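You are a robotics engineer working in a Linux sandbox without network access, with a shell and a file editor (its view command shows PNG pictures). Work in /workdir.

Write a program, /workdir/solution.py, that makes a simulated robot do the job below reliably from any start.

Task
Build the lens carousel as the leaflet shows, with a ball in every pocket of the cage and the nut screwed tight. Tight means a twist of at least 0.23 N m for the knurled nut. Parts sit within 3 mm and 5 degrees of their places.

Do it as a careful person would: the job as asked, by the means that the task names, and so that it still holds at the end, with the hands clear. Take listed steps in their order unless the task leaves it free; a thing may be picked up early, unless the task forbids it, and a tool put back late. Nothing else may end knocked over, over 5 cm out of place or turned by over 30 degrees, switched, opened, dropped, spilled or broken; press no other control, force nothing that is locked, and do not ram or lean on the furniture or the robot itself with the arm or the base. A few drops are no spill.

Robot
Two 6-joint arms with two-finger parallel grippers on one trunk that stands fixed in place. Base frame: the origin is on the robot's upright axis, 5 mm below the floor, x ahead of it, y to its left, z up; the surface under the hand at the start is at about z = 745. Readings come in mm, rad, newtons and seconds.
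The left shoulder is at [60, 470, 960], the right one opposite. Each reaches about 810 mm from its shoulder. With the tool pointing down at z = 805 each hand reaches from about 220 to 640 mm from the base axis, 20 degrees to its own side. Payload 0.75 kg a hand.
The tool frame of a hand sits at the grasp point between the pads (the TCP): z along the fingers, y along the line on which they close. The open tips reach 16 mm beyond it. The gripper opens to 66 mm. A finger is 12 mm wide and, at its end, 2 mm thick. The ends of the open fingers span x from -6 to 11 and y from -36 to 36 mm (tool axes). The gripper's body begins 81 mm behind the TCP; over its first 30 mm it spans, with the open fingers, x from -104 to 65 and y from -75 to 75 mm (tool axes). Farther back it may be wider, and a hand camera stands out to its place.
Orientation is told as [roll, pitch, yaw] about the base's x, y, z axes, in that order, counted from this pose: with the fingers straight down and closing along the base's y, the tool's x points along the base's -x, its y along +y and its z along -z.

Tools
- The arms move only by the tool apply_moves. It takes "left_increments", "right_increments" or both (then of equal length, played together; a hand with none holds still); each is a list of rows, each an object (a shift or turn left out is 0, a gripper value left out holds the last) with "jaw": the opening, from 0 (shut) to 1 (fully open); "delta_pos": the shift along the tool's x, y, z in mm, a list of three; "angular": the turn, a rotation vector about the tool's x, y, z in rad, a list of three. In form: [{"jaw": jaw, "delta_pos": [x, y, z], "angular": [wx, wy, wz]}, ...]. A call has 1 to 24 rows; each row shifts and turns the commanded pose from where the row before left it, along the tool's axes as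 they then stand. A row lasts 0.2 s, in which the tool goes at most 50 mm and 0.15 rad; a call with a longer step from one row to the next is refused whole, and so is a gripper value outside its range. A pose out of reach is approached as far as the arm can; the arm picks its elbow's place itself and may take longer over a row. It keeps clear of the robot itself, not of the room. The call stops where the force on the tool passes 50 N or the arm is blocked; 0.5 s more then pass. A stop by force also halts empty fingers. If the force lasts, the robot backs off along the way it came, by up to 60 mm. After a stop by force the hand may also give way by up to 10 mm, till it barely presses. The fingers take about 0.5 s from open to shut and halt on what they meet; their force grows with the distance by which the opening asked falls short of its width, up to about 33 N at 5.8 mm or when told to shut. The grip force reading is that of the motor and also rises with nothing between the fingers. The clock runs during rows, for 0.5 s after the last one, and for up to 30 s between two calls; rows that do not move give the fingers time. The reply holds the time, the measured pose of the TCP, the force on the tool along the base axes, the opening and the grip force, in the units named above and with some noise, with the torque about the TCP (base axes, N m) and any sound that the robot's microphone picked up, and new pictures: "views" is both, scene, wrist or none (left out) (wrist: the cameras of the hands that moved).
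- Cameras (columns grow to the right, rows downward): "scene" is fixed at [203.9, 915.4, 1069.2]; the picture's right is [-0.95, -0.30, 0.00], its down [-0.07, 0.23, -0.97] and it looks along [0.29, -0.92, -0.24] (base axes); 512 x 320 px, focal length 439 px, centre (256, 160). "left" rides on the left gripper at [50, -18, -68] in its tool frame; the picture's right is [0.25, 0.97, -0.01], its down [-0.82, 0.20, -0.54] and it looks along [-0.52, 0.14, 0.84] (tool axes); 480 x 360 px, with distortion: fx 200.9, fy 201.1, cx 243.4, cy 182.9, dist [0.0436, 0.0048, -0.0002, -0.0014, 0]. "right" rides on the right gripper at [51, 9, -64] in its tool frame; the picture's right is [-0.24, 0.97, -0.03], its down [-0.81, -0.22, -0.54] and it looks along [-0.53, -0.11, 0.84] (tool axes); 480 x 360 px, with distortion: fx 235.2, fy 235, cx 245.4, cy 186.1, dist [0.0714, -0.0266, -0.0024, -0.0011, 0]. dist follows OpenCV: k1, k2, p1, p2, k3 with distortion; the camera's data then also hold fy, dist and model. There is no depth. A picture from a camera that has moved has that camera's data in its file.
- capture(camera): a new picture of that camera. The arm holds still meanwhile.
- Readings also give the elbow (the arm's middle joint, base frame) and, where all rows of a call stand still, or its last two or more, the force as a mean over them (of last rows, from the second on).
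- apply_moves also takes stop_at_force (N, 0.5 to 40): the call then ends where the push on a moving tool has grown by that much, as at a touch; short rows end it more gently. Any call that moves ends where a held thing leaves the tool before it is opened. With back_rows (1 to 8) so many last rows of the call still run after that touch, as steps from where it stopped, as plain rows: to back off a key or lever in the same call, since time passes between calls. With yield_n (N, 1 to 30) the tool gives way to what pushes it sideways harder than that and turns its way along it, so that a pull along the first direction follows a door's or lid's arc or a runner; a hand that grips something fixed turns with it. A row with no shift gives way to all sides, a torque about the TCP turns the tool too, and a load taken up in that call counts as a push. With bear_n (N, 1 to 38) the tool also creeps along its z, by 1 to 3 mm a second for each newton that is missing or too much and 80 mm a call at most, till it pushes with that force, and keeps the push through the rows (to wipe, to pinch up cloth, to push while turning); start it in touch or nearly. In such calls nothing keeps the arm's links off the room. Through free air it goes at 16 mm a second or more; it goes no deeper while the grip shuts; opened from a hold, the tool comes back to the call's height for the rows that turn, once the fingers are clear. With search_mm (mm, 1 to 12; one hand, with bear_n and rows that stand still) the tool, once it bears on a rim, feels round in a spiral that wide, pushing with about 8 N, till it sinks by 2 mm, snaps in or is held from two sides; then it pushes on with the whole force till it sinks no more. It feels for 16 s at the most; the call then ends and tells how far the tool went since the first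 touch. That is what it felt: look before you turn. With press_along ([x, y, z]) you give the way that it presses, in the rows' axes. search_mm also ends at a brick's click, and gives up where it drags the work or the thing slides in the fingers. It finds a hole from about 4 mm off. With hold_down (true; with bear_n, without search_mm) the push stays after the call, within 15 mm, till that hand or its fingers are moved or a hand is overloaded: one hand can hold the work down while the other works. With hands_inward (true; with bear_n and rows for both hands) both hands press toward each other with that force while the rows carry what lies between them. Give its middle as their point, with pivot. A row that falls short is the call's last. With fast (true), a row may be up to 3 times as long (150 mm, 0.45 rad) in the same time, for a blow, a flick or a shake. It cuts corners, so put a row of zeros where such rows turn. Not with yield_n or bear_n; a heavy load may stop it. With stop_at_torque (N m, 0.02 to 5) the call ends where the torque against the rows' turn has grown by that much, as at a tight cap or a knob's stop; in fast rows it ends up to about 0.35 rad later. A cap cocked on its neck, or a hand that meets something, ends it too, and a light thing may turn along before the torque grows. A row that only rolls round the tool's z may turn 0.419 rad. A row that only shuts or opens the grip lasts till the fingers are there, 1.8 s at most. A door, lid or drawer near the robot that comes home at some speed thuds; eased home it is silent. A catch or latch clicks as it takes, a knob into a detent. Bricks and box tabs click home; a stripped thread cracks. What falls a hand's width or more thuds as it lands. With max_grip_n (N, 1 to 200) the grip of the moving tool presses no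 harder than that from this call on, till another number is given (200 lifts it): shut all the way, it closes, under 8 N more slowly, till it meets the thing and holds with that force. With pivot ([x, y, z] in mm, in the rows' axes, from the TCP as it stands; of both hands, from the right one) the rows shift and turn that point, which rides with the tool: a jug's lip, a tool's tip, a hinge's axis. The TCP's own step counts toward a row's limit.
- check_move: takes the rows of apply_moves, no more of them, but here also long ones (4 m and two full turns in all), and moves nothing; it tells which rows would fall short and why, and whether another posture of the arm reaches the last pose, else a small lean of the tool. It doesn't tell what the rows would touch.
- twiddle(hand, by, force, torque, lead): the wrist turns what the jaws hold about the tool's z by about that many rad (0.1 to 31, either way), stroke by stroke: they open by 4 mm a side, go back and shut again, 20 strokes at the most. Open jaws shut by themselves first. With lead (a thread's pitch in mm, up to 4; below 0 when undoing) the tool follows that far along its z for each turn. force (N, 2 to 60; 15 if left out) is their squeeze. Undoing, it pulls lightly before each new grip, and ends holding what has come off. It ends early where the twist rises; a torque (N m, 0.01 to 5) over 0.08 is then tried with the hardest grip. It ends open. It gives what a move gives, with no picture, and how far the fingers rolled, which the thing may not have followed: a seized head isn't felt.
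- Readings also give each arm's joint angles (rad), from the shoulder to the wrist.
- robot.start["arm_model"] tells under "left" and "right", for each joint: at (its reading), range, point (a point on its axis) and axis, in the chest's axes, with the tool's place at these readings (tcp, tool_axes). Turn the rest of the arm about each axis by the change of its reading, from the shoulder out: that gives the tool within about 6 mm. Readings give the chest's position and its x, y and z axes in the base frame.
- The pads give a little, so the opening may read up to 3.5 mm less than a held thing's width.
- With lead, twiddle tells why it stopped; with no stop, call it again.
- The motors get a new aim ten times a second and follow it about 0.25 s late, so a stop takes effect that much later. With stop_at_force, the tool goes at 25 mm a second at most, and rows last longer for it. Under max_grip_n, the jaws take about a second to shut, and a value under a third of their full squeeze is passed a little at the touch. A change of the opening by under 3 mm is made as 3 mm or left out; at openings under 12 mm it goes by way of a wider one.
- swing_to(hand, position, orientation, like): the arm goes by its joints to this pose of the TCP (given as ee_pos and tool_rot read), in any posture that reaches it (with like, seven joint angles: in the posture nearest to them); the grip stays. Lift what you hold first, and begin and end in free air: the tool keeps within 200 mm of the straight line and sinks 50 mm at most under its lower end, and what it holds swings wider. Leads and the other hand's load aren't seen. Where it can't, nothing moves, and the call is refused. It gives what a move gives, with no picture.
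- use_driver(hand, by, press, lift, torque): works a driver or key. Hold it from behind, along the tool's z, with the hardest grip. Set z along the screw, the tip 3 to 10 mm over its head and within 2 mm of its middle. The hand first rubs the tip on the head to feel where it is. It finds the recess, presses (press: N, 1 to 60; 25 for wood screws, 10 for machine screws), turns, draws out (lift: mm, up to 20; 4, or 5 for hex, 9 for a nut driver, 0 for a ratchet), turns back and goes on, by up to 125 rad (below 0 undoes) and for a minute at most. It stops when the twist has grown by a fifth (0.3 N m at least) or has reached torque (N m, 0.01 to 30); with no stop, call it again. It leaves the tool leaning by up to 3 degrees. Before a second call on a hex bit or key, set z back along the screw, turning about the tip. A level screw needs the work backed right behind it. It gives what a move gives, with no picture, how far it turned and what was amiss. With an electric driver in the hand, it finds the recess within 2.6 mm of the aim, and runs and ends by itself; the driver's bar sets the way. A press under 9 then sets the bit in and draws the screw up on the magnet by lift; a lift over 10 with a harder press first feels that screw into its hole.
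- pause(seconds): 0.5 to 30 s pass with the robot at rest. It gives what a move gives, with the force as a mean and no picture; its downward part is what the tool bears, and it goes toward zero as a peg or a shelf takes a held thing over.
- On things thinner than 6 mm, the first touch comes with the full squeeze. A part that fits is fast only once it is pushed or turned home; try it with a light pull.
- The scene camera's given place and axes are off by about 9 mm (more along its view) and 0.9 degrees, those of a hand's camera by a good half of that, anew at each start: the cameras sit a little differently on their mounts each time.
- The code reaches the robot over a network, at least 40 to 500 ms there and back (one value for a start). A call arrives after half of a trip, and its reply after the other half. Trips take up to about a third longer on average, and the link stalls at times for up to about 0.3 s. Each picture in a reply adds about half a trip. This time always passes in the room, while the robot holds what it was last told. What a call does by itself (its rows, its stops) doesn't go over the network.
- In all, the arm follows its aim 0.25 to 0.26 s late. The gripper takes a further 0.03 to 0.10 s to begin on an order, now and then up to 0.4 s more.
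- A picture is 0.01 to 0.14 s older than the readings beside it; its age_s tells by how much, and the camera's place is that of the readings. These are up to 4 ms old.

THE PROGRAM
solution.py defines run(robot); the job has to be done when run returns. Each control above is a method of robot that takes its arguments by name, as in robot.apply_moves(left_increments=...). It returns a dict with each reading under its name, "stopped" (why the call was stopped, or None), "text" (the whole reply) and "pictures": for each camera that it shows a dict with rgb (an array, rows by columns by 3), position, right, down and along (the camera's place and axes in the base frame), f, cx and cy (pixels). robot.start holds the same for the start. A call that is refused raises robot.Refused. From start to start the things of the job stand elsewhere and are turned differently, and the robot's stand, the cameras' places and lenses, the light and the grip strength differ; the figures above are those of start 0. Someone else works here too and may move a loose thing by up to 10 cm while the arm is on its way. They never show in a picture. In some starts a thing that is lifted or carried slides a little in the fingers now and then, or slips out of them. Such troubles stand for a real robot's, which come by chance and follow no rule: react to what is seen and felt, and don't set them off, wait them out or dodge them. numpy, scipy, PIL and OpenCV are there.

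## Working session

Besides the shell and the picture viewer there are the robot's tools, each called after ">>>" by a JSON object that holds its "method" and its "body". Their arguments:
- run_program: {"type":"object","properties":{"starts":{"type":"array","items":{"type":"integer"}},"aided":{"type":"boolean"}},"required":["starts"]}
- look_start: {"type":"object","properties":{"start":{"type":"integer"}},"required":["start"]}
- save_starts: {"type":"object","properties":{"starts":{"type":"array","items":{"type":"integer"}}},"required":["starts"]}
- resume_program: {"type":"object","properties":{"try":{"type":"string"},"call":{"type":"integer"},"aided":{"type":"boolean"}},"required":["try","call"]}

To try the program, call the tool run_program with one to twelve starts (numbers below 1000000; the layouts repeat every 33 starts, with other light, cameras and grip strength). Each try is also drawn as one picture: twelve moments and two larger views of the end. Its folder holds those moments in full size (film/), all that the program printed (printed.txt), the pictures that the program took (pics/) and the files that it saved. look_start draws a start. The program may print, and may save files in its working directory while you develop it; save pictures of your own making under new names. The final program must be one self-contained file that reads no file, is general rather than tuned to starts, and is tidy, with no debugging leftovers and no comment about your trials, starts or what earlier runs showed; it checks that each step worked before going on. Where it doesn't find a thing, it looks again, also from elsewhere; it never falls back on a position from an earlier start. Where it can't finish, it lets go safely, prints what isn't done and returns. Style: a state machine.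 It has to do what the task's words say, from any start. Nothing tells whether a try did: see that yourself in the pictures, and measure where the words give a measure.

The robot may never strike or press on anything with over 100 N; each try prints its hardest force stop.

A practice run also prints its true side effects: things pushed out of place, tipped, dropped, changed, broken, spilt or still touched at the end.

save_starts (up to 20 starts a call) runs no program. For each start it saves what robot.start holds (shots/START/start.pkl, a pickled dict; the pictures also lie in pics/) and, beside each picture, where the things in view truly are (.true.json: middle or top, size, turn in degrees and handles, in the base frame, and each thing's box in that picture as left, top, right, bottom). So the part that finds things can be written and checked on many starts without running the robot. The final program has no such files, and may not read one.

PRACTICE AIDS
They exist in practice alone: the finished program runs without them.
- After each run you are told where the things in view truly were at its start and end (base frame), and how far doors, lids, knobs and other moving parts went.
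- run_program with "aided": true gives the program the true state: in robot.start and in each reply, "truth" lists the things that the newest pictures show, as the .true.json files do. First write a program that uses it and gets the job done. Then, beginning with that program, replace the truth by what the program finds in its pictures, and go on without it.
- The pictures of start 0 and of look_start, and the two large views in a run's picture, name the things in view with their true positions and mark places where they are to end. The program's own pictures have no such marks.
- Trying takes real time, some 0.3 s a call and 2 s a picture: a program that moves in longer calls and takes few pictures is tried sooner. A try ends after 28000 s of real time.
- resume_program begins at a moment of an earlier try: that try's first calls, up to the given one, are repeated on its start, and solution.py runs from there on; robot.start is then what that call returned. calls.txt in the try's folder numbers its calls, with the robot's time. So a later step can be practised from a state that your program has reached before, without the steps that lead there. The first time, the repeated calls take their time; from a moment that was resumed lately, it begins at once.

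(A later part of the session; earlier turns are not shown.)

>>> {"method": "run_program", "body": {"starts": [33,35,37,41,44,45], "aided": true}}

```text
start 33: the program ran to its end; ended at 1138 s after 883 calls; force stops 0; side effects: none; picture: runs/020_start33/film.png
truly, at the start (base frame, mm): spindle base middle [466.0, 14.0, 787.0], turned 78.0 degrees; grooved race middle [473.0, -181.0, 765.0], turned 76.0 degrees; bronze bush middle [389.0, -264.0, 776.0], turned 3.0 degrees; ball cage middle [518.0, -337.0, 761.0], turned 92.0 degrees; steel ball middle [323.0, 413.0, 767.0], turned -89.0 degrees; steel ball middle [565.0, 304.0, 762.0], turned 21.0 degrees; steel ball middle [325.0, 321.0, 767.0], turned -89.0 degrees; steel ball middle [396.0, 219.0, 762.0], turned 49.0 degrees; steel ball middle [344.0, 364.0, 762.0], turned 147.0 degrees; steel ball middle [554.0, 218.0, 762.0], turned -106.0 degrees; steel ball middle [507.0, 152.0, 753.0], turned 156.0 degrees; steel ball middle [560.0, 181.0, 762.0], turned 85.0 degrees; steel ball middle [332.0, 177.0, 762.0], turned 140.0 degrees; thrust disc middle [343.0, -159.0, 760.0], turned -17.0 degrees; acacia platter middle [460.0, 330.0, 767.0], turned -177.0 degrees; brass washer middle [344.0, -336.0, 763.0], turned 97.0 degrees
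truly, at the end (base frame, mm): spindle base middle [415.0, 53.0, 787.0], turned 78.0 degrees; steel ball middle [565.0, 304.0, 762.0], turned 21.0 degrees; steel ball middle [560.0, 181.0, 762.0], turned 85.0 degrees; thrust disc middle [345.0, -161.0, 760.0], turned -9.0 degrees; acacia platter middle [460.0, 330.0, 767.0], turned -177.0 degrees; brass washer middle [346.0, -339.0, 763.0], turned 97.0 degrees; knurled nut middle [323.0, -260.0, 762.0], turned 66.0 degrees; platter board middle [437.0, 308.0, 754.0], turned -89.0 degrees; bearing board middle [401.0, -241.0, 757.0], turned -99.0 degrees
take: the race is not in the fingers
take: the fingers do not get down beside the ball
take: the fingers do not get down beside the ball
take: the fingers do not get down beside the ball
take: the fingers do not get down beside the ball
take: the fingers do not get down beside the ball
take: the fingers do not get down beside the ball
take: the fingers do not get down beside the ball
take: the fingers do not get down beside the ball
take: the fingers do not get down beside the ball
take: the fingers do not get down beside the ball
take: the fingers do not get down beside the ball
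take: the fingers do not get down beside the ball
take: the fingers do not get down beside the ball
take: the fingers do not get down beside the ball
take: the fingers do not get down beside the ball
take: the fingers do not get down beside the ball
take: the fingers do not get down beside the ball
take: the fingers do not get down beside the ball
take: the fingers do not get down beside the ball
take: the fingers do not get down beside the ball
take: the fingers do not get down beside the ball
take: the fingers do not get down beside the ball
take: the left hand cannot get there
take: the fingers do not get down beside the ball
Not done: the ball is not in place; the disc is not in place; the platter is not in place; the washer is not in place; the nut is not in place; the nut is not tight

start 35: the program ran to its end; ended at 1388 s after 1079 calls; force stops 0; side effects: the hand isn't clear of table nut; picture: runs/020_start35/film.png
truly, at the start (base frame, mm): spindle base middle [482.0, 102.0, 776.0], turned -79.0 degrees; grooved race middle [471.0, -108.0, 752.0], turned -93.0 degrees; bronze bush middle [363.0, -235.0, 764.0], turned -111.0 degrees; ball cage middle [471.0, -255.0, 748.0], turned 144.0 degrees; steel ball middle [342.0, 468.0, 749.0], turned -117.0 degrees; steel ball middle [478.0, 256.0, 749.0], turned -35.0 degrees; steel ball middle [601.0, 266.0, 740.0], turned -152.0 degrees; steel ball middle [579.0, 372.0, 749.0], turned -147.0 degrees; steel ball middle [306.0, 271.0, 749.0], turned -160.0 degrees; steel ball middle [334.0, 224.0, 749.0], turned -90.0 degrees; steel ball middle [573.0, 278.0, 749.0], turned -98.0 degrees; steel ball middle [419.0, 252.0, 749.0], turned 154.0 degrees; steel ball middle [385.0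, 252.0, 749.0], turned 51.0 degrees; thrust disc middle [324.0, -107.0, 747.0], turned -175.0 degrees; acacia platter middle [473.0, 382.0, 754.0], turned -89.0 degrees; brass washer middle [357.0, -294.0, 750.0], turned 62.0 degrees
truly, at the end (base frame, mm): spindle base middle [388.0, 103.0, 776.0], turned -76.0 degrees; acacia platter middle [388.0, 104.0, 787.0], turned -125.0 degrees; brass washer middle [389.0, 103.0, 804.0], turned 39.0 degrees; knurled nut middle [388.0, 103.0, 820.0], turned -109.0 degrees; platter board middle [427.0, 357.0, 740.0], turned -88.0 degrees; bearing board middle [390.0, -165.0, 743.0], turned -91.0 degrees; carousel leaflet middle [716.0, 64.0, 864.0], turned -89.0 degrees
thread_on: stopped in row 3 (left hand): the arm was blocked; the commanded pose is now the measured one
recover: stopped in row 4 (left hand): the arm was blocked; the commanded pose is now the measured one
recover: stopped in row 5 (left hand): the arm was blocked; the commanded pose is now the measured one
recover: stopped in row 5 (left hand): the arm was blocked; the commanded pose is now the measured one
recover: stopped in row 4 (left hand): the arm was blocked; the commanded pose is now the measured one
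recover: stopped in row 5 (left hand): the arm was blocked; the commanded pose is now the measured one
recover: stopped in row 5 (left hand): the arm was blocked; the commanded pose is now the measured one
recover: stopped in row 6 (left hand): the arm was blocked; the commanded pose is now the measured one
thread_on: stopped in row 5 (left hand): the arm was blocked; the commanded pose is now the measured one
thread_on: stopped in row 3 (left hand): the arm was blocked; the commanded pose is now the measured one
thread_on: stopped in row 3 (left hand): the arm was blocked; the commanded pose is now the measured one
thread_on: stopped in row 3 (left hand): the arm was blocked; the commanded pose is now the measured one
thread_on: stopped in row 3 (left hand): the arm was blocked; the commanded pose is now the measured one
thread_on: stopped in row 5 (left hand): the arm was blocked; the commanded pose is now the measured one
screw: the left hand cannot get there
recover: the left hand cannot get there
recover: the left hand cannot get there
recover: the left hand cannot get there
recover: the left hand cannot get there
recover: the left hand cannot get there
recover: the left hand cannot get there
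recover: the left hand cannot get there
recover: the left hand cannot get there
recover: the left hand cannot get there
recover: the left hand cannot get there
recover: the left hand cannot get there
park: the left hand finds no clear way
Not done: the nut is not in place; the nut is not tight

start 37: the program ran to its end; ended at 896 s after 603 calls; force stops 0; side effects: table nut is still touched; picture: runs/020_start37/film.png
truly, at the start (base frame, mm): spindle base middle [428.0, -30.0, 782.0], turned -87.0 degrees; grooved race middle [438.0, -224.0, 760.0], turned 79.0 degrees; bronze bush middle [307.0, -267.0, 771.0], turned 121.0 degrees; ball cage middle [422.0, -400.0, 756.0], turned 171.0 degrees; steel ball middle [398.0, 155.0, 758.0], turned 91.0 degrees; steel ball middle [562.0, 79.0, 758.0], turned -178.0 degrees; steel ball middle [360.0, 240.0, 758.0], turned 33.0 degrees; steel ball middle [591.0, 200.0, 758.0], turned 92.0 degrees; steel ball middle [342.0, 135.0, 758.0], turned -36.0 degrees; steel ball middle [428.0, 121.0, 763.0], turned -21.0 degrees; steel ball middle [374.0, 314.0, 762.0], turned -175.0 degrees; steel ball middle [431.0, 222.0, 758.0], turned -41.0 degrees; steel ball middle [364.0, 205.0, 758.0], turned 61.0 degrees; thrust disc middle [317.0, -166.0, 755.0], turned 32.0 degrees; acacia platter middle [549.0, 339.0, 762.0], turned 133.0 degrees; brass washer middle [269.0, -334.0, 758.0], turned -103.0 degrees
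truly, at the end (base frame, mm): spindle base middle [364.0, 15.0, 782.0], turned -86.0 degrees; grooved race middle [365.0, 16.0, 760.0], turned 100.0 degrees; ball cage middle [364.0, 16.0, 770.0], turned -143.0 degrees; acacia platter middle [364.0, 16.0, 792.0], turned 90.0 degrees; brass washer middle [364.0, 15.0, 808.0], turned -77.0 degrees; knurled nut middle [364.0, 15.0, 825.0], turned 94.0 degrees; platter board middle [469.0, 232.0, 749.0], turned -102.0 degrees; bearing board middle [348.0, -257.0, 752.0], turned -115.0 degrees; carousel leaflet middle [668.0, -91.0, 873.0], turned -103.0 degrees
screw: left hand out of reach, approached as far as the arm can
recover: the left hand finds no clear way
recover: the left hand finds no clear way
recover: the left hand finds no clear way
recover: the left hand finds no clear way
recover: the left hand finds no clear way
recover: the left hand finds no clear way
recover: the left hand finds no clear way
recover: the left hand finds no clear way
recover: the left hand finds no clear way
recover: the left hand finds no clear way
recover: the left hand finds no clear way
recover: the left hand finds no clear way
recover: the left hand finds no clear way
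recover: the left hand finds no clear way
recover: the left hand finds no clear way
recover: the left hand finds no clear way
recover: the left hand finds no clear way
recover: the left hand finds no clear way
recover: the left hand finds no clear way
recover: the left hand finds no clear way
recover: the left hand finds no clear way
recover: the left hand finds no clear way
recover: the left hand finds no clear way
recover: the left hand finds no clear way
recover: the left hand finds no clear way
park: the left hand finds no clear way
Not done: the nut is not in place; the nut is not tight

start 41: the program ran to its end; ended at 1824 s after 1141 calls; force stops 0; side effects: none; picture: runs/020_start41/film.png
truly, at the start (base frame, mm): spindle base middle [429.0, 242.0, 791.0], turned -87.0 degrees; grooved race middle [498.0, 36.0, 769.0], turned -96.0 degrees; bronze bush middle [278.0, -69.0, 771.0], turned 54.0 degrees; ball cage middle [558.0, -137.0, 765.0], turned 46.0 degrees; steel ball middle [285.0, 508.0, 766.0], turned 17.0 degrees; steel ball middle [279.0, 472.0, 766.0], turned 0.0 degrees; steel ball middle [502.0, 462.0, 766.0], turned -168.0 degrees; steel ball middle [416.0, 378.0, 772.0], turned 5.0 degrees; steel ball middle [290.0, 435.0, 766.0], turned -6.0 degrees; steel ball middle [317.0, 351.0, 766.0], turned -92.0 degrees; steel ball middle [501.0, 395.0, 766.0], turned -163.0 degrees; steel ball middle [363.0, 372.0, 772.0], turned -89.0 degrees; thrust disc middle [360.0, 26.0, 764.0], turned -21.0 degrees; acacia platter middle [395.0, 505.0, 771.0], turned -142.0 degrees; brass washer middle [400.0, -143.0, 767.0], turned -106.0 degrees; knurled nut middle [312.0, -81.0, 766.0], turned 79.0 degrees
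truly, at the end (base frame, mm): spindle base middle [313.0, 192.0, 791.0], turned -86.0 degrees; grooved race middle [312.0, 193.0, 769.0], turned -50.0 degrees; bronze bush middle [278.0, -69.0, 771.0], turned 54.0 degrees; ball cage middle [558.0, -137.0, 765.0], turned 46.0 degrees; thrust disc middle [360.0, 26.0, 764.0], turned -21.0 degrees; acacia platter middle [395.0, 505.0, 771.0], turned -142.0 degrees; brass washer middle [400.0, -143.0, 767.0], turned -106.0 degrees; knurled nut middle [312.0, -81.0, 766.0], turned 79.0 degrees; platter board middle [372.0, 484.0, 758.0], turned -90.0 degrees
Not done: the bush is not in place; the cage is not in place; the ball is not in place; the disc is not in place; the platter is not in place; the washer is not in place; the nut is not in place; the nut is not tight

start 44: the program ran to its end; ended at 1348 s after 852 calls; force stops 1, the hardest at 84 N; side effects: table nut is still touched; picture: runs/020_start44/film.png
truly, at the start (base frame, mm): spindle base middle [480.0, 181.0, 777.0], turned -103.0 degrees; grooved race middle [571.0, -16.0, 757.0], turned -108.0 degrees; bronze bush middle [381.0, -169.0, 767.0], turned 59.0 degrees; ball cage middle [541.0, -142.0, 752.0], turned -174.0 degrees; steel ball middle [315.0, 554.0, 758.0], turned -85.0 degrees; steel ball middle [319.0, 511.0, 758.0], turned -85.0 degrees; steel ball middle [587.0, 337.0, 745.0], turned -100.0 degrees; steel ball middle [396.0, 586.0, 754.0], turned 125.0 degrees; steel ball middle [460.0, 368.0, 754.0], turned -72.0 degrees; steel ball middle [345.0, 334.0, 754.0], turned 14.0 degrees; steel ball middle [428.0, 360.0, 759.0], turned 47.0 degrees; steel ball middle [524.0, 361.0, 759.0], turned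 80.0 degrees; steel ball middle [578.0, 408.0, 745.0], turned -54.0 degrees; thrust disc middle [445.0, 15.0, 752.0], turned 74.0 degrees; acacia platter middle [450.0, 485.0, 758.0], turned -29.0 degrees; brass washer middle [435.0, -152.0, 754.0], turned -92.0 degrees
truly, at the end (base frame, mm): spindle base middle [362.0, 195.0, 777.0], turned -60.0 degrees; grooved race middle [361.0, 195.0, 757.0], turned 18.0 degrees; acacia platter middle [361.0, 196.0, 787.0], turned -76.0 degrees; brass washer middle [362.0, 194.0, 802.0], turned -91.0 degrees; knurled nut middle [362.0, 195.0, 817.0], turned -101.0 degrees; platter board middle [429.0, 463.0, 746.0], turned -85.0 degrees; bearing board middle [493.0, -64.0, 749.0], turned -103.0 degrees; carousel leaflet middle [766.0, 346.0, 870.0], turned -92.0 degrees
take: the fingers do not get down beside the ball
recover: stopped in row 1 (left hand): the force on the tool passed its limit at 84 N (the readings are from after the stop); the commanded pose is now the measured one
thread_on: stopped in row 6 (left hand): the held thing left the tool; the commanded pose is now the measured one
screw: left hand out of reach, approached as far as the arm can
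recover: the left hand finds no clear way
recover: the left hand finds no clear way
recover: the left hand finds no clear way
recover: the left hand finds no clear way
recover: the left hand finds no clear way
recover: the left hand finds no clear way
recover: the left hand finds no clear way
recover: the left hand finds no clear way
recover: the left hand finds no clear way
recover: the left hand finds no clear way
recover: the left hand finds no clear way
recover: the left hand finds no clear way
recover: the left hand finds no clear way
recover: the left hand finds no clear way
recover: the left hand finds no clear way
recover: the left hand finds no clear way
recover: the left hand finds no clear way
recover: the left hand finds no clear way
recover: the left hand finds no clear way
recover: the left hand finds no clear way
recover: the left hand finds no clear way
recover: the left hand finds no clear way
park: the left hand finds no clear way
Not done: the nut is not in place; the nut is not tight

start 45: the program ran to its end; ended at 1751 s after 1225 calls; force stops 0; side effects: table nut is still touched; picture: runs/020_start45/film.png
truly, at the start (base frame, mm): spindle base middle [485.0, 40.0, 788.0], turned -163.0 degrees; grooved race middle [557.0, -165.0, 766.0], turned -60.0 degrees; bronze bush middle [445.0, -284.0, 777.0], turned -130.0 degrees; ball cage middle [684.0, -296.0, 758.0], turned 45.0 degrees; steel ball middle [256.0, 390.0, 767.0], turned -77.0 degrees; steel ball middle [537.0, 227.0, 763.0], turned 29.0 degrees; steel ball middle [276.0, 299.0, 767.0], turned -77.0 degrees; steel ball middle [385.0, 193.0, 763.0], turned -3.0 degrees; steel ball middle [266.0, 344.0, 767.0], turned -178.0 degrees; steel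 ball middle [521.0, 337.0, 763.0], turned 42.0 degrees; steel ball middle [527.0, 278.0, 763.0], turned 122.0 degrees; steel ball middle [431.0, 202.0, 763.0], turned -174.0 degrees; steel ball middle [500.0, 195.0, 763.0], turned 20.0 degrees; thrust disc middle [426.0, -191.0, 760.0], turned -165.0 degrees; acacia platter middle [409.0, 335.0, 767.0], turned 64.0 degrees; brass washer middle [490.0, -359.0, 763.0], turned -95.0 degrees
truly, at the end (base frame, mm): spindle base middle [434.0, 69.0, 788.0], turned -162.0 degrees; acacia platter middle [433.0, 70.0, 798.0], turned 38.0 degrees; brass washer middle [433.0, 69.0, 814.0], turned -77.0 degrees; knurled nut middle [434.0, 69.0, 830.0], turned -159.0 degrees; platter board middle [387.0, 308.0, 754.0], turned -77.0 degrees; carousel leaflet middle [738.0, 93.0, 878.0], turned -72.0 degrees; bearing board middle [507.0, -248.0, 757.0], turned -78.0 degrees
take: stopped in row 1 (left hand): the held thing left the tool; the commanded pose is now the measured one
screw: left hand out of reach, approached as far as the arm can
recover: the left hand finds no clear way
recover: the left hand finds no clear way
recover: the left hand finds no clear way
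recover: the left hand finds no clear way
recover: the left hand finds no clear way
recover: the left hand finds no clear way
recover: the left hand finds no clear way
recover: the left hand finds no clear way
recover: the left hand finds no clear way
recover: the left hand finds no clear way
recover: the left hand finds no clear way
recover: the left hand finds no clear way
recover: the left hand finds no clear way
recover: the left hand finds no clear way
recover: the left hand finds no clear way
recover: the left hand finds no clear way
recover: the left hand finds no clear way
recover: the left hand finds no clear way
recover: the left hand finds no clear way
recover: the left hand finds no clear way
recover: the left hand finds no clear way
recover: the left hand finds no clear way
recover: the left hand finds no clear way
recover: the left hand finds no clear way
park: the left hand finds no clear way
Not done: the nut is not in place; the nut is not tight
```

```bash
cd /workdir && ls && ls runs | tail -20 && wc -l src/*.py && cat src/a_arm.py
```

```text
dev
pics
runs
shots
solution.py
src
start0
tmp
015_start38
015_start39
015_start40
015_start41
015_start42
015_start43
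015_start44
016_start35
017_start35
018_start4
019_start33
019_start35
019_start37
019_start44
020_start33
020_start35
020_start37
020_start41
020_start44
020_start45
  269 src/a_arm.py
  193 src/b_cam.py
  357 src/c_parts.py
  159 src/d_scene.py
  222 src/e_hand.py
  387 src/f_job.py
    5 src/x_k.py
   10 src/x_survey.py
 1602 total
"""Builds the lens carousel: race, bush, cage, nine balls, thrust disc, platter, washer and nut.

All lengths are in mm and all angles in rad. A hand's pose is that of the point between its
fingertips, corrected for the joint errors that the cameras reveal.
"""
from dataclasses import dataclass, field, replace
from functools import lru_cache

import cv2
import numpy as np
from scipy.spatial import cKDTree
from scipy.spatial.transform import Rotation

UP = np.array([0.0, 0.0, 1.0])
FINGERS_DOWN = np.diag([-1.0, 1.0, -1.0])
TIP = np.array([2.0, 0.0, 16.0])
FULL_OPENING = 66.0
WRIST_NEAREST, WRIST_REACH = 175.0, 594.0
JOINTS = [0, 1, 3, 4, 5, 6]
JOINT_STIFFNESS = np.array([120.0, 240.0, 240.0, 60.0, 100.0, 8.0])
JOINT_PLAY = np.array([0.002, 0.013, 0.007, 0.003, 0.005, 0.005])


class Trouble(Exception):
    """A step did not work out; the state machine decides what to try next."""


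# ---------------------------------------------------------------- geometry

def turn(vector):
    return cv2.Rodrigues(np.asarray(vector, float))[0]


def turn_vector(rotation):
    return Rotation.from_matrix(rotation).as_rotvec()


def attitude(heading, lean=0.0):
    """Fingers down, facing the heading, with the tips swung forward by the lean."""
    return turn([0, 0, heading]) @ turn([0, -lean, 0]) @ FINGERS_DOWN


def direction(angle):
    return np.stack([np.cos(angle), np.sin(angle), np.zeros_like(angle)], -1)


def bearing(vector):
    return np.arctan2(vector[1], vector[0])


def flat(vector):
    """Horizontal length."""
    return np.hypot(vector[..., 0], vector[..., 1])


def at_height(point, z):
    return np.array([point[0], point[1], z], float)


def wrap(angle, period=2 * np.pi):
    return (angle + period / 2) % period - period / 2


def lattice(*axes):
    return np.stack(np.meshgrid(*axes, indexing="ij"), -1).reshape(-1, len(axes))


def robust_step(residuals, x, weight, width, stiffness, rest=0.0):
    """One Gauss-Newton step under a Cauchy loss, with springs that pull x toward rest."""
    r = residuals(x)
    jacobian = np.array([(residuals(x + d) - r) / 0.01 for d in 0.01 * np.eye(len(x))]).T
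    w = weight / (width ** 2 + r ** 2)
    normal = jacobian.T @ (jacobian * w[:, None]) + np.diag(stiffness)
    return x - np.linalg.solve(normal, jacobian.T @ (w * r) + stiffness * (x - rest))


# ---------------------------------------------------------------- arms

class Arm:
    """One arm: its kinematics, its readings, and moves that make up for its soft joints."""

    def __init__(self, robot, side):
        self.robot, self.side = robot, side
        self.sign = 1 if side == "left" else -1
        model, chest = robot.start["arm_model"][side], np.array(robot.start["chest position"])
        self.home = np.array(model["at"])[JOINTS]
        self.limits = np.array(model["range"])[JOINTS]
        self.points = np.array(model["point"])[JOINTS] + chest
        self.axes = np.array(model["axis"])[JOINTS]
        self.axes /= np.linalg.norm(self.axes, axis=1, keepdims=True)
        self.home_tcp = np.array(model["tcp"]) + chest
        self.home_axes = turn(turn_vector(np.array(model["tool_axes"]).T))
        self.shoulder = self.points[1]
        self.lengths = np.linalg.norm(np.diff(self.points[[1, 2, 4]], axis=0), axis=1)
        self.tip_to_wrist = (self.points[4] - self.home_tcp) @ self.home_axes - TIP
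        self.error = np.zeros(9)  # joint offsets in hundredths of a rad, then the stand's shift
        self.trim = np.zeros(6)  # what the command must exceed the goal by: shift, then turn
        self.flank = np.zeros(6)  # the side of its play that each joint was last driven to
        self.bend = np.zeros(6)  # how far the joints are sent on in order to press
        self.read(robot.start)
        self.command = self.chain(self.q)[:2]
        self.goal = self.pose()

    def chain(self, q):
        """TCP position, tool axes and Jacobian at the given joint angles."""
        rotation, shift, points, axes = np.eye(3), np.zeros(3), [], []
        for point, axis, angle in zip(self.points, self.axes, q - self.home):
            points.append(rotation @ point + shift)
            axes.append(rotation @ axis)
            step = turn(axis * angle)
            shift = shift + rotation @ (point - step @ point)
            rotation = rotation @ step
        tcp = rotation @ self.home_tcp + shift
        jacobian = np.vstack([np.cross(axes, tcp - np.array(points)).T, np.array(axes).T])
        return tcp, rotation @ self.home_axes, jacobian

    def pose(self, q=None):
        tcp, axes, _ = self.chain((self.q if q is None else q) + self.error[:6] / 100)
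        return tcp + self.error[6:] + axes @ TIP, axes

    @property
    def tip(self):
        return self.pose()[0]

    def wrist(self, tip, axes):
        """Where the wrist is for this pose, counted from the shoulder."""
        return tip - self.error[6:] + axes @ self.tip_to_wrist - self.shoulder

    def arm_angles(self, wrist):
        """Swing, shoulder and elbow angles for a place of the wrist, up to constants."""
        (upper, fore), span = self.lengths, np.linalg.norm(wrist)
        lift = np.arcsin(wrist[2] / span) + np.arccos((upper ** 2 + span ** 2 - fore ** 2) / (2 * upper * span))
        bend = np.arccos((span ** 2 - upper ** 2 - fore ** 2) / (2 * upper * fore))
        return np.array([bearing(wrist) * self.axes[0, 2], -lift, bend])

    def solve(self, tip, axes):
        """Joint readings at which the hand has this pose, or None if it is out of reach."""
        wrist = self.wrist(tip, axes)
        if np.linalg.norm(wrist) > self.lengths.sum() - 2:
            return None
        q = self.home.copy()
        q[:3] += wrap(self.arm_angles(wrist) - self.arm_angles(self.points[4] - self.shoulder))
        frame = np.array([self.axes[3], self.axes[4], np.cross(self.axes[3], self.axes[4])])
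        rest = self.home_axes @ self.chain(q)[1].T @ axes @ self.home_axes.T @ turn(self.axes[4] * self.home[4])
        q[3:] = wrap(Rotation.from_matrix(frame @ rest @ frame.T).as_euler("XYX") + self.home[3:] * [1, 0, 1])
        q -= self.error[:6] / 100
        inside = (q > self.limits[:, 0] + 0.04) & (q < self.limits[:, 1] - 0.04)
        return q if inside.all() and q[4] > 0.1 else None

    def reaches(self, tip, axes):
        """Whether the pose is well within reach and away from the wrist's singularity."""
        wrist = self.wrist(tip, axes)
        if np.linalg.norm(wrist) > WRIST_REACH or flat(wrist) < WRIST_NEAREST:
            return False
        q = self.solve(tip, axes)
        return q is not None and q[4] > 0.3 and abs(q[3]) < 2.2 and abs(q[5]) < 2.6

    def within_reach(self, tip, axes):
        """The pose, shifted along the arm if it is too far out or too near."""
        wrist = self.wrist(tip, axes)
        radius = np.clip(flat(wrist), WRIST_NEAREST, np.sqrt(WRIST_REACH ** 2 - wrist[2] ** 2))
        return tip + (radius - flat(wrist)) * direction(bearing(wrist)), axes

    def read(self, reply):
        """Takes over a reply; the finer TCP reading refines the rounded joint angles."""
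        self.reply = reply
        q = np.array(self.reading("joint angles"))[JOINTS]
        tcp, axes, jacobian = self.chain(q)
        measured = Rotation.from_euler("xyz", self.reading("tool_rot")).as_matrix() @ FINGERS_DOWN
        weight = np.repeat([10.0, 2000.0], 3)
        jacobian = jacobian * weight[:, None]
        gap = weight * np.r_[self.reading("ee_pos") - tcp, turn_vector(measured @ axes.T)]
        self.q = q + np.linalg.solve(jacobian.T @ jacobian + 4e6 * np.eye(6), jacobian.T @ gap)
        self.opening = self.reading("grip_width")

    def reading(self, name):
        return self.reply[f"{self.side}_{name}"]

    def play(self, rows, **options):
        for first in range(0, len(rows), 24):
            self.read(self.robot.apply_moves(**{f"{self.side}_increments": rows[first:first + 24]}, **options))
            short = [key for key in self.reply if key.startswith(f"{self.side} hand ")]
            reason = self.reply["stopped"] or (short[0] if short else None)
            if reason:
                log('   stop', self.side, reason)  #D
                self.command, self.goal, self.bend = self.chain(self.q)[:2], self.pose(), np.zeros(6)
                raise Trouble(reason)

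    def rows_to(self, tcp, axes):
        """Rows that take the commanded pose to the given one."""
        origin, origin_axes = self.command
        swing = turn_vector(origin_axes.T @ axes)
        count = int(max(np.linalg.norm(tcp - origin) / 49, np.linalg.norm(swing) / 0.145)) + 1
        rows = []
        for t in np.arange(1, count + 1) / count:
            here, now = self.command
            self.command = origin + (tcp - origin) * t, origin_axes @ turn(swing * t)
            rows.append({"delta_pos": (now.T @ (self.command[0] - here)).tolist(),
                         "angular": turn_vector(now.T @ self.command[1]).tolist()})
        return rows

    def path(self, first, end, step):
        """Joint angles on the way from the given ones to a pose, or None if there is no way.

        The wrist circles the shoulder and the fingertips change their height evenly.
        """
        last = self.solve(*end)
        if first is None or last is None:
            return None
        start = self.pose(first)
        origin, target = (np.array([bearing(self.wrist(*pose)), flat(self.wrist(*pose)), pose[0][2]])
                          for pose in (start, end))
        count = int(max(np.linalg.norm(end[0] - start[0]) / step, abs(last - first).max() / 0.12)) + 1
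        path = []
        for t in np.arange(1, count + 1) / count:
            axes = self.pose(first + (last - first) * t)[1]
            swing, radius, height = origin + (target - origin) * t
            path.append(self.solve(at_height(radius * direction(swing) - self.wrist(np.zeros(3), axes), height), axes))
        return None if any(q is None for q in path) else path

    def move(self, tip, axes=None, step=35.0, learn=0.7, press=0.0):
        """Goes to a pose and learns from where the hand came to rest.

        With press, the joints are sent on by as much as a purely upward force would bend them back,
        which lets a free hand sink by that many mm and makes a blocked one push straight down.
        """
        tip, axes = np.array(tip, float), self.goal[1] if axes is None else axes
        path = self.path(self.q, (tip, axes), step)
        if path is None:
            raise Trouble(f"the {self.side} hand cannot get there")
        self.goal, before, rows = (tip, axes), self.q + self.bend, []
        for q in path:
            levers = self.chain(q)[2][2]
            self.bend = -press * (levers / JOINT_STIFFNESS) / (levers ** 2 / JOINT_STIFFNESS).sum()
            self.flank = np.clip(self.flank + (q + self.bend - before) / 0.001, -1, 1)
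            before = q + self.bend
            tcp, now, _ = self.chain(before + self.flank * JOINT_PLAY)
            rows += self.rows_to(tcp + self.trim[:3], turn(self.trim[3:]) @ now)
        self.play(rows)
        here, now = self.pose()
        log('   mv', self.side[0], tip, 'e', here - tip, 'trim', self.trim[:3], 'F', self.reading('force'), self.opening, *([f'press {press}'] if press else []))  #D
        self.trim += learn * np.r_[np.clip(tip - here, -8, 8), turn_vector(axes @ now.T)]

    def settle(self, tip, sideways=1.5, upright=2.0, tries=4):
        """Repeats a move until the fingertips rest within the tolerances."""
        for _ in range(tries):
            miss = self.tip - tip
            if flat(miss) < sideways and abs(miss[2]) < upright:
                break
            self.move(tip, step=12, learn=0.35)

    def roll(self, angle):
        """Turns the last joint alone; a positive angle screws in."""
        count = int(abs(angle) / 0.41) + 1
        self.command = self.command[0], self.command[1] @ turn(angle * UP)
        self.goal = self.goal[0], self.goal[1] @ turn(angle * UP)
        self.play([{"angular": [0, 0, angle / count]}] * count)

    def set_jaw(self, opening):
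        if abs(opening - self.opening) > 1.5:
            self.play([{"jaw": float(np.clip(opening / FULL_OPENING, 0, 1))}])

    def feel(self, name, count):
        """The upward part of the force or torque, as a mean over several readings."""
        values = []
        for _ in range(count):
            self.play([{}])
            values.append(self.reading(name)[2])
        return np.mean(values)
```

```bash
cd /workdir && cat src/e_hand.py
```

```text
# ---------------------------------------------------------------- hands

@dataclass(frozen=True)
class Grip:
    """How a part is held, at nominal size."""
    width: float  # of what is between the pads
    height: float  # of the fingertips' lowest corner over the part's foot
    room: float  # how much wider the jaws open to take it
    aside: float = 0.0  # how far from its axis it is taken


GRIPS = {BASE: Grip(8, 34, 22), RACE: Grip(22.5, 1, 18, 44.7), BUSH: Grip(16, 22, 16), CAGE: Grip(28, 5.5, 16),
         BALL: Grip(16, 4.2, 9), DISC: Grip(28, 3.5, 16), PLATTER: Grip(45, 13.5, 16), WASHER: Grip(28, -2.5, 13),
         NUT: Grip(32, 4, 12)}
LEANS = np.arange(0, 0.81, 0.08)
SIDEWAYS_ONLY = np.array([0.4, 0.4, 0, 0, 0, 0])


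def hold_pose(part, heading, lean, side=1):
    """The hand's pose when it holds the part."""
    grip = GRIPS[part.kind]
    slant = turn(np.cross(UP, part.axes[:, 2]))
    offset = part.size * np.array([0, side * grip.aside, grip.height]) + np.sin(lean) * np.array([7, 0, 5.6])
    return part.foot + slant @ turn(heading * UP) @ offset, slant @ attitude(heading, lean)


def jaw_opening(part):
    return GRIPS[part.kind].width * part.size + GRIPS[part.kind].room


class Hand:
    """An arm with its camera and its load, moving among the things of the scene."""

    def __init__(self, robot, side):
        self.arm = Arm(robot, side)
        self.camera = Camera(self.arm)
        self.scene = None
        self.load = None  # the part that is held, placed in the fingertips' frame

    def carried(self, pose=None):
        tip, axes = pose or self.arm.pose()
        return replace(self.load, foot=tip + axes @ self.load.foot, axes=axes @ self.load.axes)

    def note_load(self, part):
        tip, axes = self.arm.pose()
        self.load = replace(part, foot=(part.foot - tip) @ axes, axes=axes.T @ part.axes)

    def clearance(self, obstacles, pose, opening):
        """How far the fingers, the gripper's body, the camera and the load stay from the obstacles."""
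        tip, axes = pose
        points = (obstacles - tip) @ axes
        x, y, depth = points[:, 0], abs(points[:, 1]), -points[:, 2]
        fingers = [-depth, depth - 95, x - np.minimum(5.6 + 0.3 * depth, 24), -x - np.minimum(4 + 0.5 * depth, 35),
                   y - opening / 2 - np.minimum(2.2 + 0.45 * depth, 27.5), opening / 2 + 0.09 * depth - y]
        body = [92 - depth, abs(x) - 38, y - 75]
        handle = [112 - depth, x, -135 - x, y - 45]
        gaps = [np.max(box, 0).min() for box in (fingers, body, handle)]
        gaps.append(np.linalg.norm(points - (self.camera.place - TIP), axis=1).min() - 16)
        gaps.append((tip + axes @ (self.camera.place - TIP))[2] - self.scene.table - 25)
        if self.load:
            gaps.append(self.carried(pose).distance(obstacles).min())
        return min(gaps)

    def stance(self, part, leans, sides=(1,), lift=30.0, stack=True, clutter=None):
        """The best way for this hand to hold a part where it is: cost, heading, lean and side."""
        obstacles = self.scene.obstacles(part, stack)
        obstacles = obstacles[np.argsort(flat(obstacles - part.foot) - obstacles[:, 2])[:1200]]
        outward = bearing(part.foot - self.arm.shoulder)
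        best = np.inf, outward, leans[0], sides[0]
        for lean, side, swing in lattice(leans, sides, sorted(np.linspace(-1.6, 1.6, 17), key=abs)):
            cost = lean ** 2 + 0.02 * swing ** 2
            if cost >= best[0]:
                continue
            tip, axes = pose = hold_pose(part, outward + swing, lean, side)
            if self.arm.reaches(tip + lift * UP, axes) and self.arm.reaches(tip, axes):
                cost += 0.02 * max(0, 6 - self.clearance(obstacles, pose, jaw_opening(part))) ** 2
                best = min(best, (cost + (clutter(pose) if clutter else 0), outward + swing, lean, side))
        return best

    def travel(self, tip, axes, step=45.0):
        """Up, over and down, at the lowest height at which hand and load clear everything."""
        arm, obstacles = self.arm, self.scene.obstacles()
        start, start_axes = arm.pose()
        floor = self.scene.table + (42 if BUSH in self.scene.stack else 68)
        floor += start[2] - self.carried().foot[2] if self.load else 0
        for height in np.arange(max(min(start[2], tip[2]), floor), self.scene.table + 330, 12):
            first, last = (arm.within_reach(at_height(point, max(height, point[2])), turned)
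                           for point, turned in ((start, start_axes), (tip, axes)))
            path = arm.path(arm.solve(*first), last, 18)
            if path and all(self.clearance(obstacles, arm.pose(q), arm.opening) > 13 for q in path):
                break
        else:
            raise Trouble(f"the {arm.side} hand finds no clear way")
        if first[0][2] > start[2] + 3:
            arm.move(*first, step=step)
        arm.move(*last, step=step)
        if last[0][2] > tip[2] + 3:
            arm.move(*arm.within_reach(tip, axes), step=25)

    def park(self):
        tip = np.array([280, 500 * self.arm.sign, self.scene.table + 230])
        if np.linalg.norm(self.arm.tip - tip) > 80:
            self.travel(tip, attitude(0.0))

    def study(self, point, distance):
        """Two close views of a place, from as steeply above as the arm allows."""
        arm, obstacles, views = self.arm, self.scene.obstacles(), []
        heading = bearing(point - arm.shoulder)
        axes = attitude(heading, np.arcsin(np.clip((flat(point - arm.shoulder) - WRIST_REACH - 40) / 300, 0, 0.7)))
        side = np.sign((arm.tip - point) @ axes[:, 1] + 1e-6)
        if arm.tip[2] < self.scene.table + 95 and self.clearance(obstacles, arm.pose(), FULL_OPENING) < 8:
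            self.rise(100)
        arm.set_jaw(FULL_OPENING)
        for aside in (30 * side, -30 * side):
            tip = point + axes @ ([0.45 * distance, aside, -distance] - (self.camera.place - TIP) * [1, 0, 1])
            while self.clearance(obstacles, arm.within_reach(tip, axes), arm.opening) < 14:
                tip += 4 * (UP - direction(heading))
            self.travel(*arm.within_reach(tip, axes))
            views.append(self.camera.look())
        return views

    def study_stack(self):
        return self.study(self.scene.base.world(30 * UP), 165)

    def rise(self, height):
        """Straight up to this height over the table."""
        tip, axes = self.arm.tip, self.arm.goal[1]
        if tip[2] < self.scene.table + height:
            self.arm.move(*self.arm.within_reach(at_height(tip, self.scene.table + height), axes), step=15)

    def clutter(self, part, views):
        """A cost for how much the views show under the fingertips that is not plain ground."""
        top = TopView(views, part.foot - 80, part.foot + 80, 0.8)
        edges = np.hypot(*top.plane(part.foot[2] + 5)[1])
        reach = jaw_opening(part) / 2 + np.arange(-1, 6.0)
        soles = lattice(np.arange(-7, 9.0), np.r_[-reach, reach], [0])
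        return lambda pose: 0.5 * sample(edges, top.pixels(pose[0] + soles @ pose[1].T)).mean()

    def close_on(self, part, tip, axes):
        """Lowers the open fingers round a part and shuts them."""
        arm = self.arm
        above = np.clip(part.foot[2] + part.size * part.kind.height - hold_pose(part, 0, 0)[0][2], 0, 25) + 5
        arm.set_jaw(jaw_opening(part))
        self.travel(tip + (above + 12) * UP, axes)
        arm.settle(tip + above * UP)
        arm.move(tip, step=10, learn=SIDEWAYS_ONLY)
        for _ in range(2):
            miss = arm.tip - tip
            if flat(miss) > 1.8 or abs(miss[2]) > 1.3:
                arm.move(arm.goal[0] - np.clip(miss[2], -1.5, 1.5) * UP, learn=SIDEWAYS_ONLY)
        if arm.tip[2] > tip[2] + 4.5:
            raise Trouble(f"the fingers do not get down beside the {part.kind.name}")
        arm.set_jaw(0)
        log('  grip', part.kind.name, arm.opening - GRIPS[part.kind].width * part.size, 'e', arm.tip - tip)  #D
        self.check_grip(part)

    def holds(self, part):
        return -5.5 < self.arm.opening - GRIPS[part.kind].width * part.size < 2

    def check_grip(self, part):
        if not self.holds(part):
            raise Trouble(f"the {part.kind.name} is not in the fingers")

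    def pick(self, part, tip, axes):
        self.close_on(part, tip, axes)
        self.note_load(part)
        self.scene.loose.remove(part)
        self.arm.move(*self.arm.within_reach(tip + 30 * UP, axes), step=10)
        self.check_load()

    def check_load(self):
        """Measures how the load sits in the fingers; returns the view."""
        self.check_grip(self.load)
        view, guess = self.camera.look(), self.carried()
        wide = guess.kind.radius > 50
        part = fit(guess, [view], shift=2, rise=1.5, tilt=0.05 * (guess.kind is not BALL),
                   reaches=(12, 8, 5, 3, 2, 1.5) if wide else (6, 4, 2, 1.5))
        log('  load', part.kind.name, (part.foot - guess.foot) @ self.arm.pose()[1], 'at', (part.foot - self.arm.tip) @ self.arm.pose()[1], 'tilt', np.degrees(part.tilt), 'score', part.score, part.foot, truth(part.kind.name)[:1])  #D
        if part.score > 0.25:
            self.note_load(part)
        return view

    def pose_for(self, foot, axes=None):
        """The pose that brings the load's foot to a place; a tilted load is set upright."""
        if axes is None:
            axes = self.arm.goal[1]
        elif self.load.kind is not BALL:
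            axes = turn(np.cross(axes @ self.load.axes[:, 2], UP)) @ axes
        return foot - axes @ self.load.foot, axes

    def let_go(self, wider=7.0, height=100.0):
        """Stops pressing, opens the jaws a little and draws the hand up."""
        arm = self.arm
        if arm.bend.any():
            arm.move(arm.tip, learn=0)
        self.load = None
        arm.set_jaw(arm.opening + wider + 2)
        self.rise(height)

    def feel_past(self, gate, spacing, steps=24):
        """Lowers the load past a rim; if it lands on it, slides it round in a spiral till it sinks."""
        turns = np.sqrt(np.arange(steps))
        press = flat(gate - self.arm.shoulder) / 55
        self.arm.move(*self.pose_for(gate - 6 * UP), step=5, learn=0)
        for count, offset in enumerate(0.55 * spacing * turns[:, None] * direction(3.6 * turns)):
            self.check_grip(self.load)
            if self.carried().foot[2] < gate[2] - 3:
                log('  past', self.load.kind.name, count, (self.carried().foot - gate) @ turn(bearing(-self.arm.goal[1][:, 0]) * UP), truth(self.load.kind.name), truth('base'))  #D
                return True
            self.arm.move(*self.pose_for(gate + offset), step=6, learn=SIDEWAYS_ONLY / 2, press=press)
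        return False

    def lower(self, height):
        """Lowers the load along the spindle; False if it is held up on the way."""
        while True:
            foot = self.carried().foot
            level = max(height, foot[2] - 14)
            self.arm.move(*self.pose_for(at_height(foot, level)), step=7, learn=SIDEWAYS_ONLY)
            if self.carried().foot[2] > level + 4.5:
                return False
            if level == height:
                return True
```

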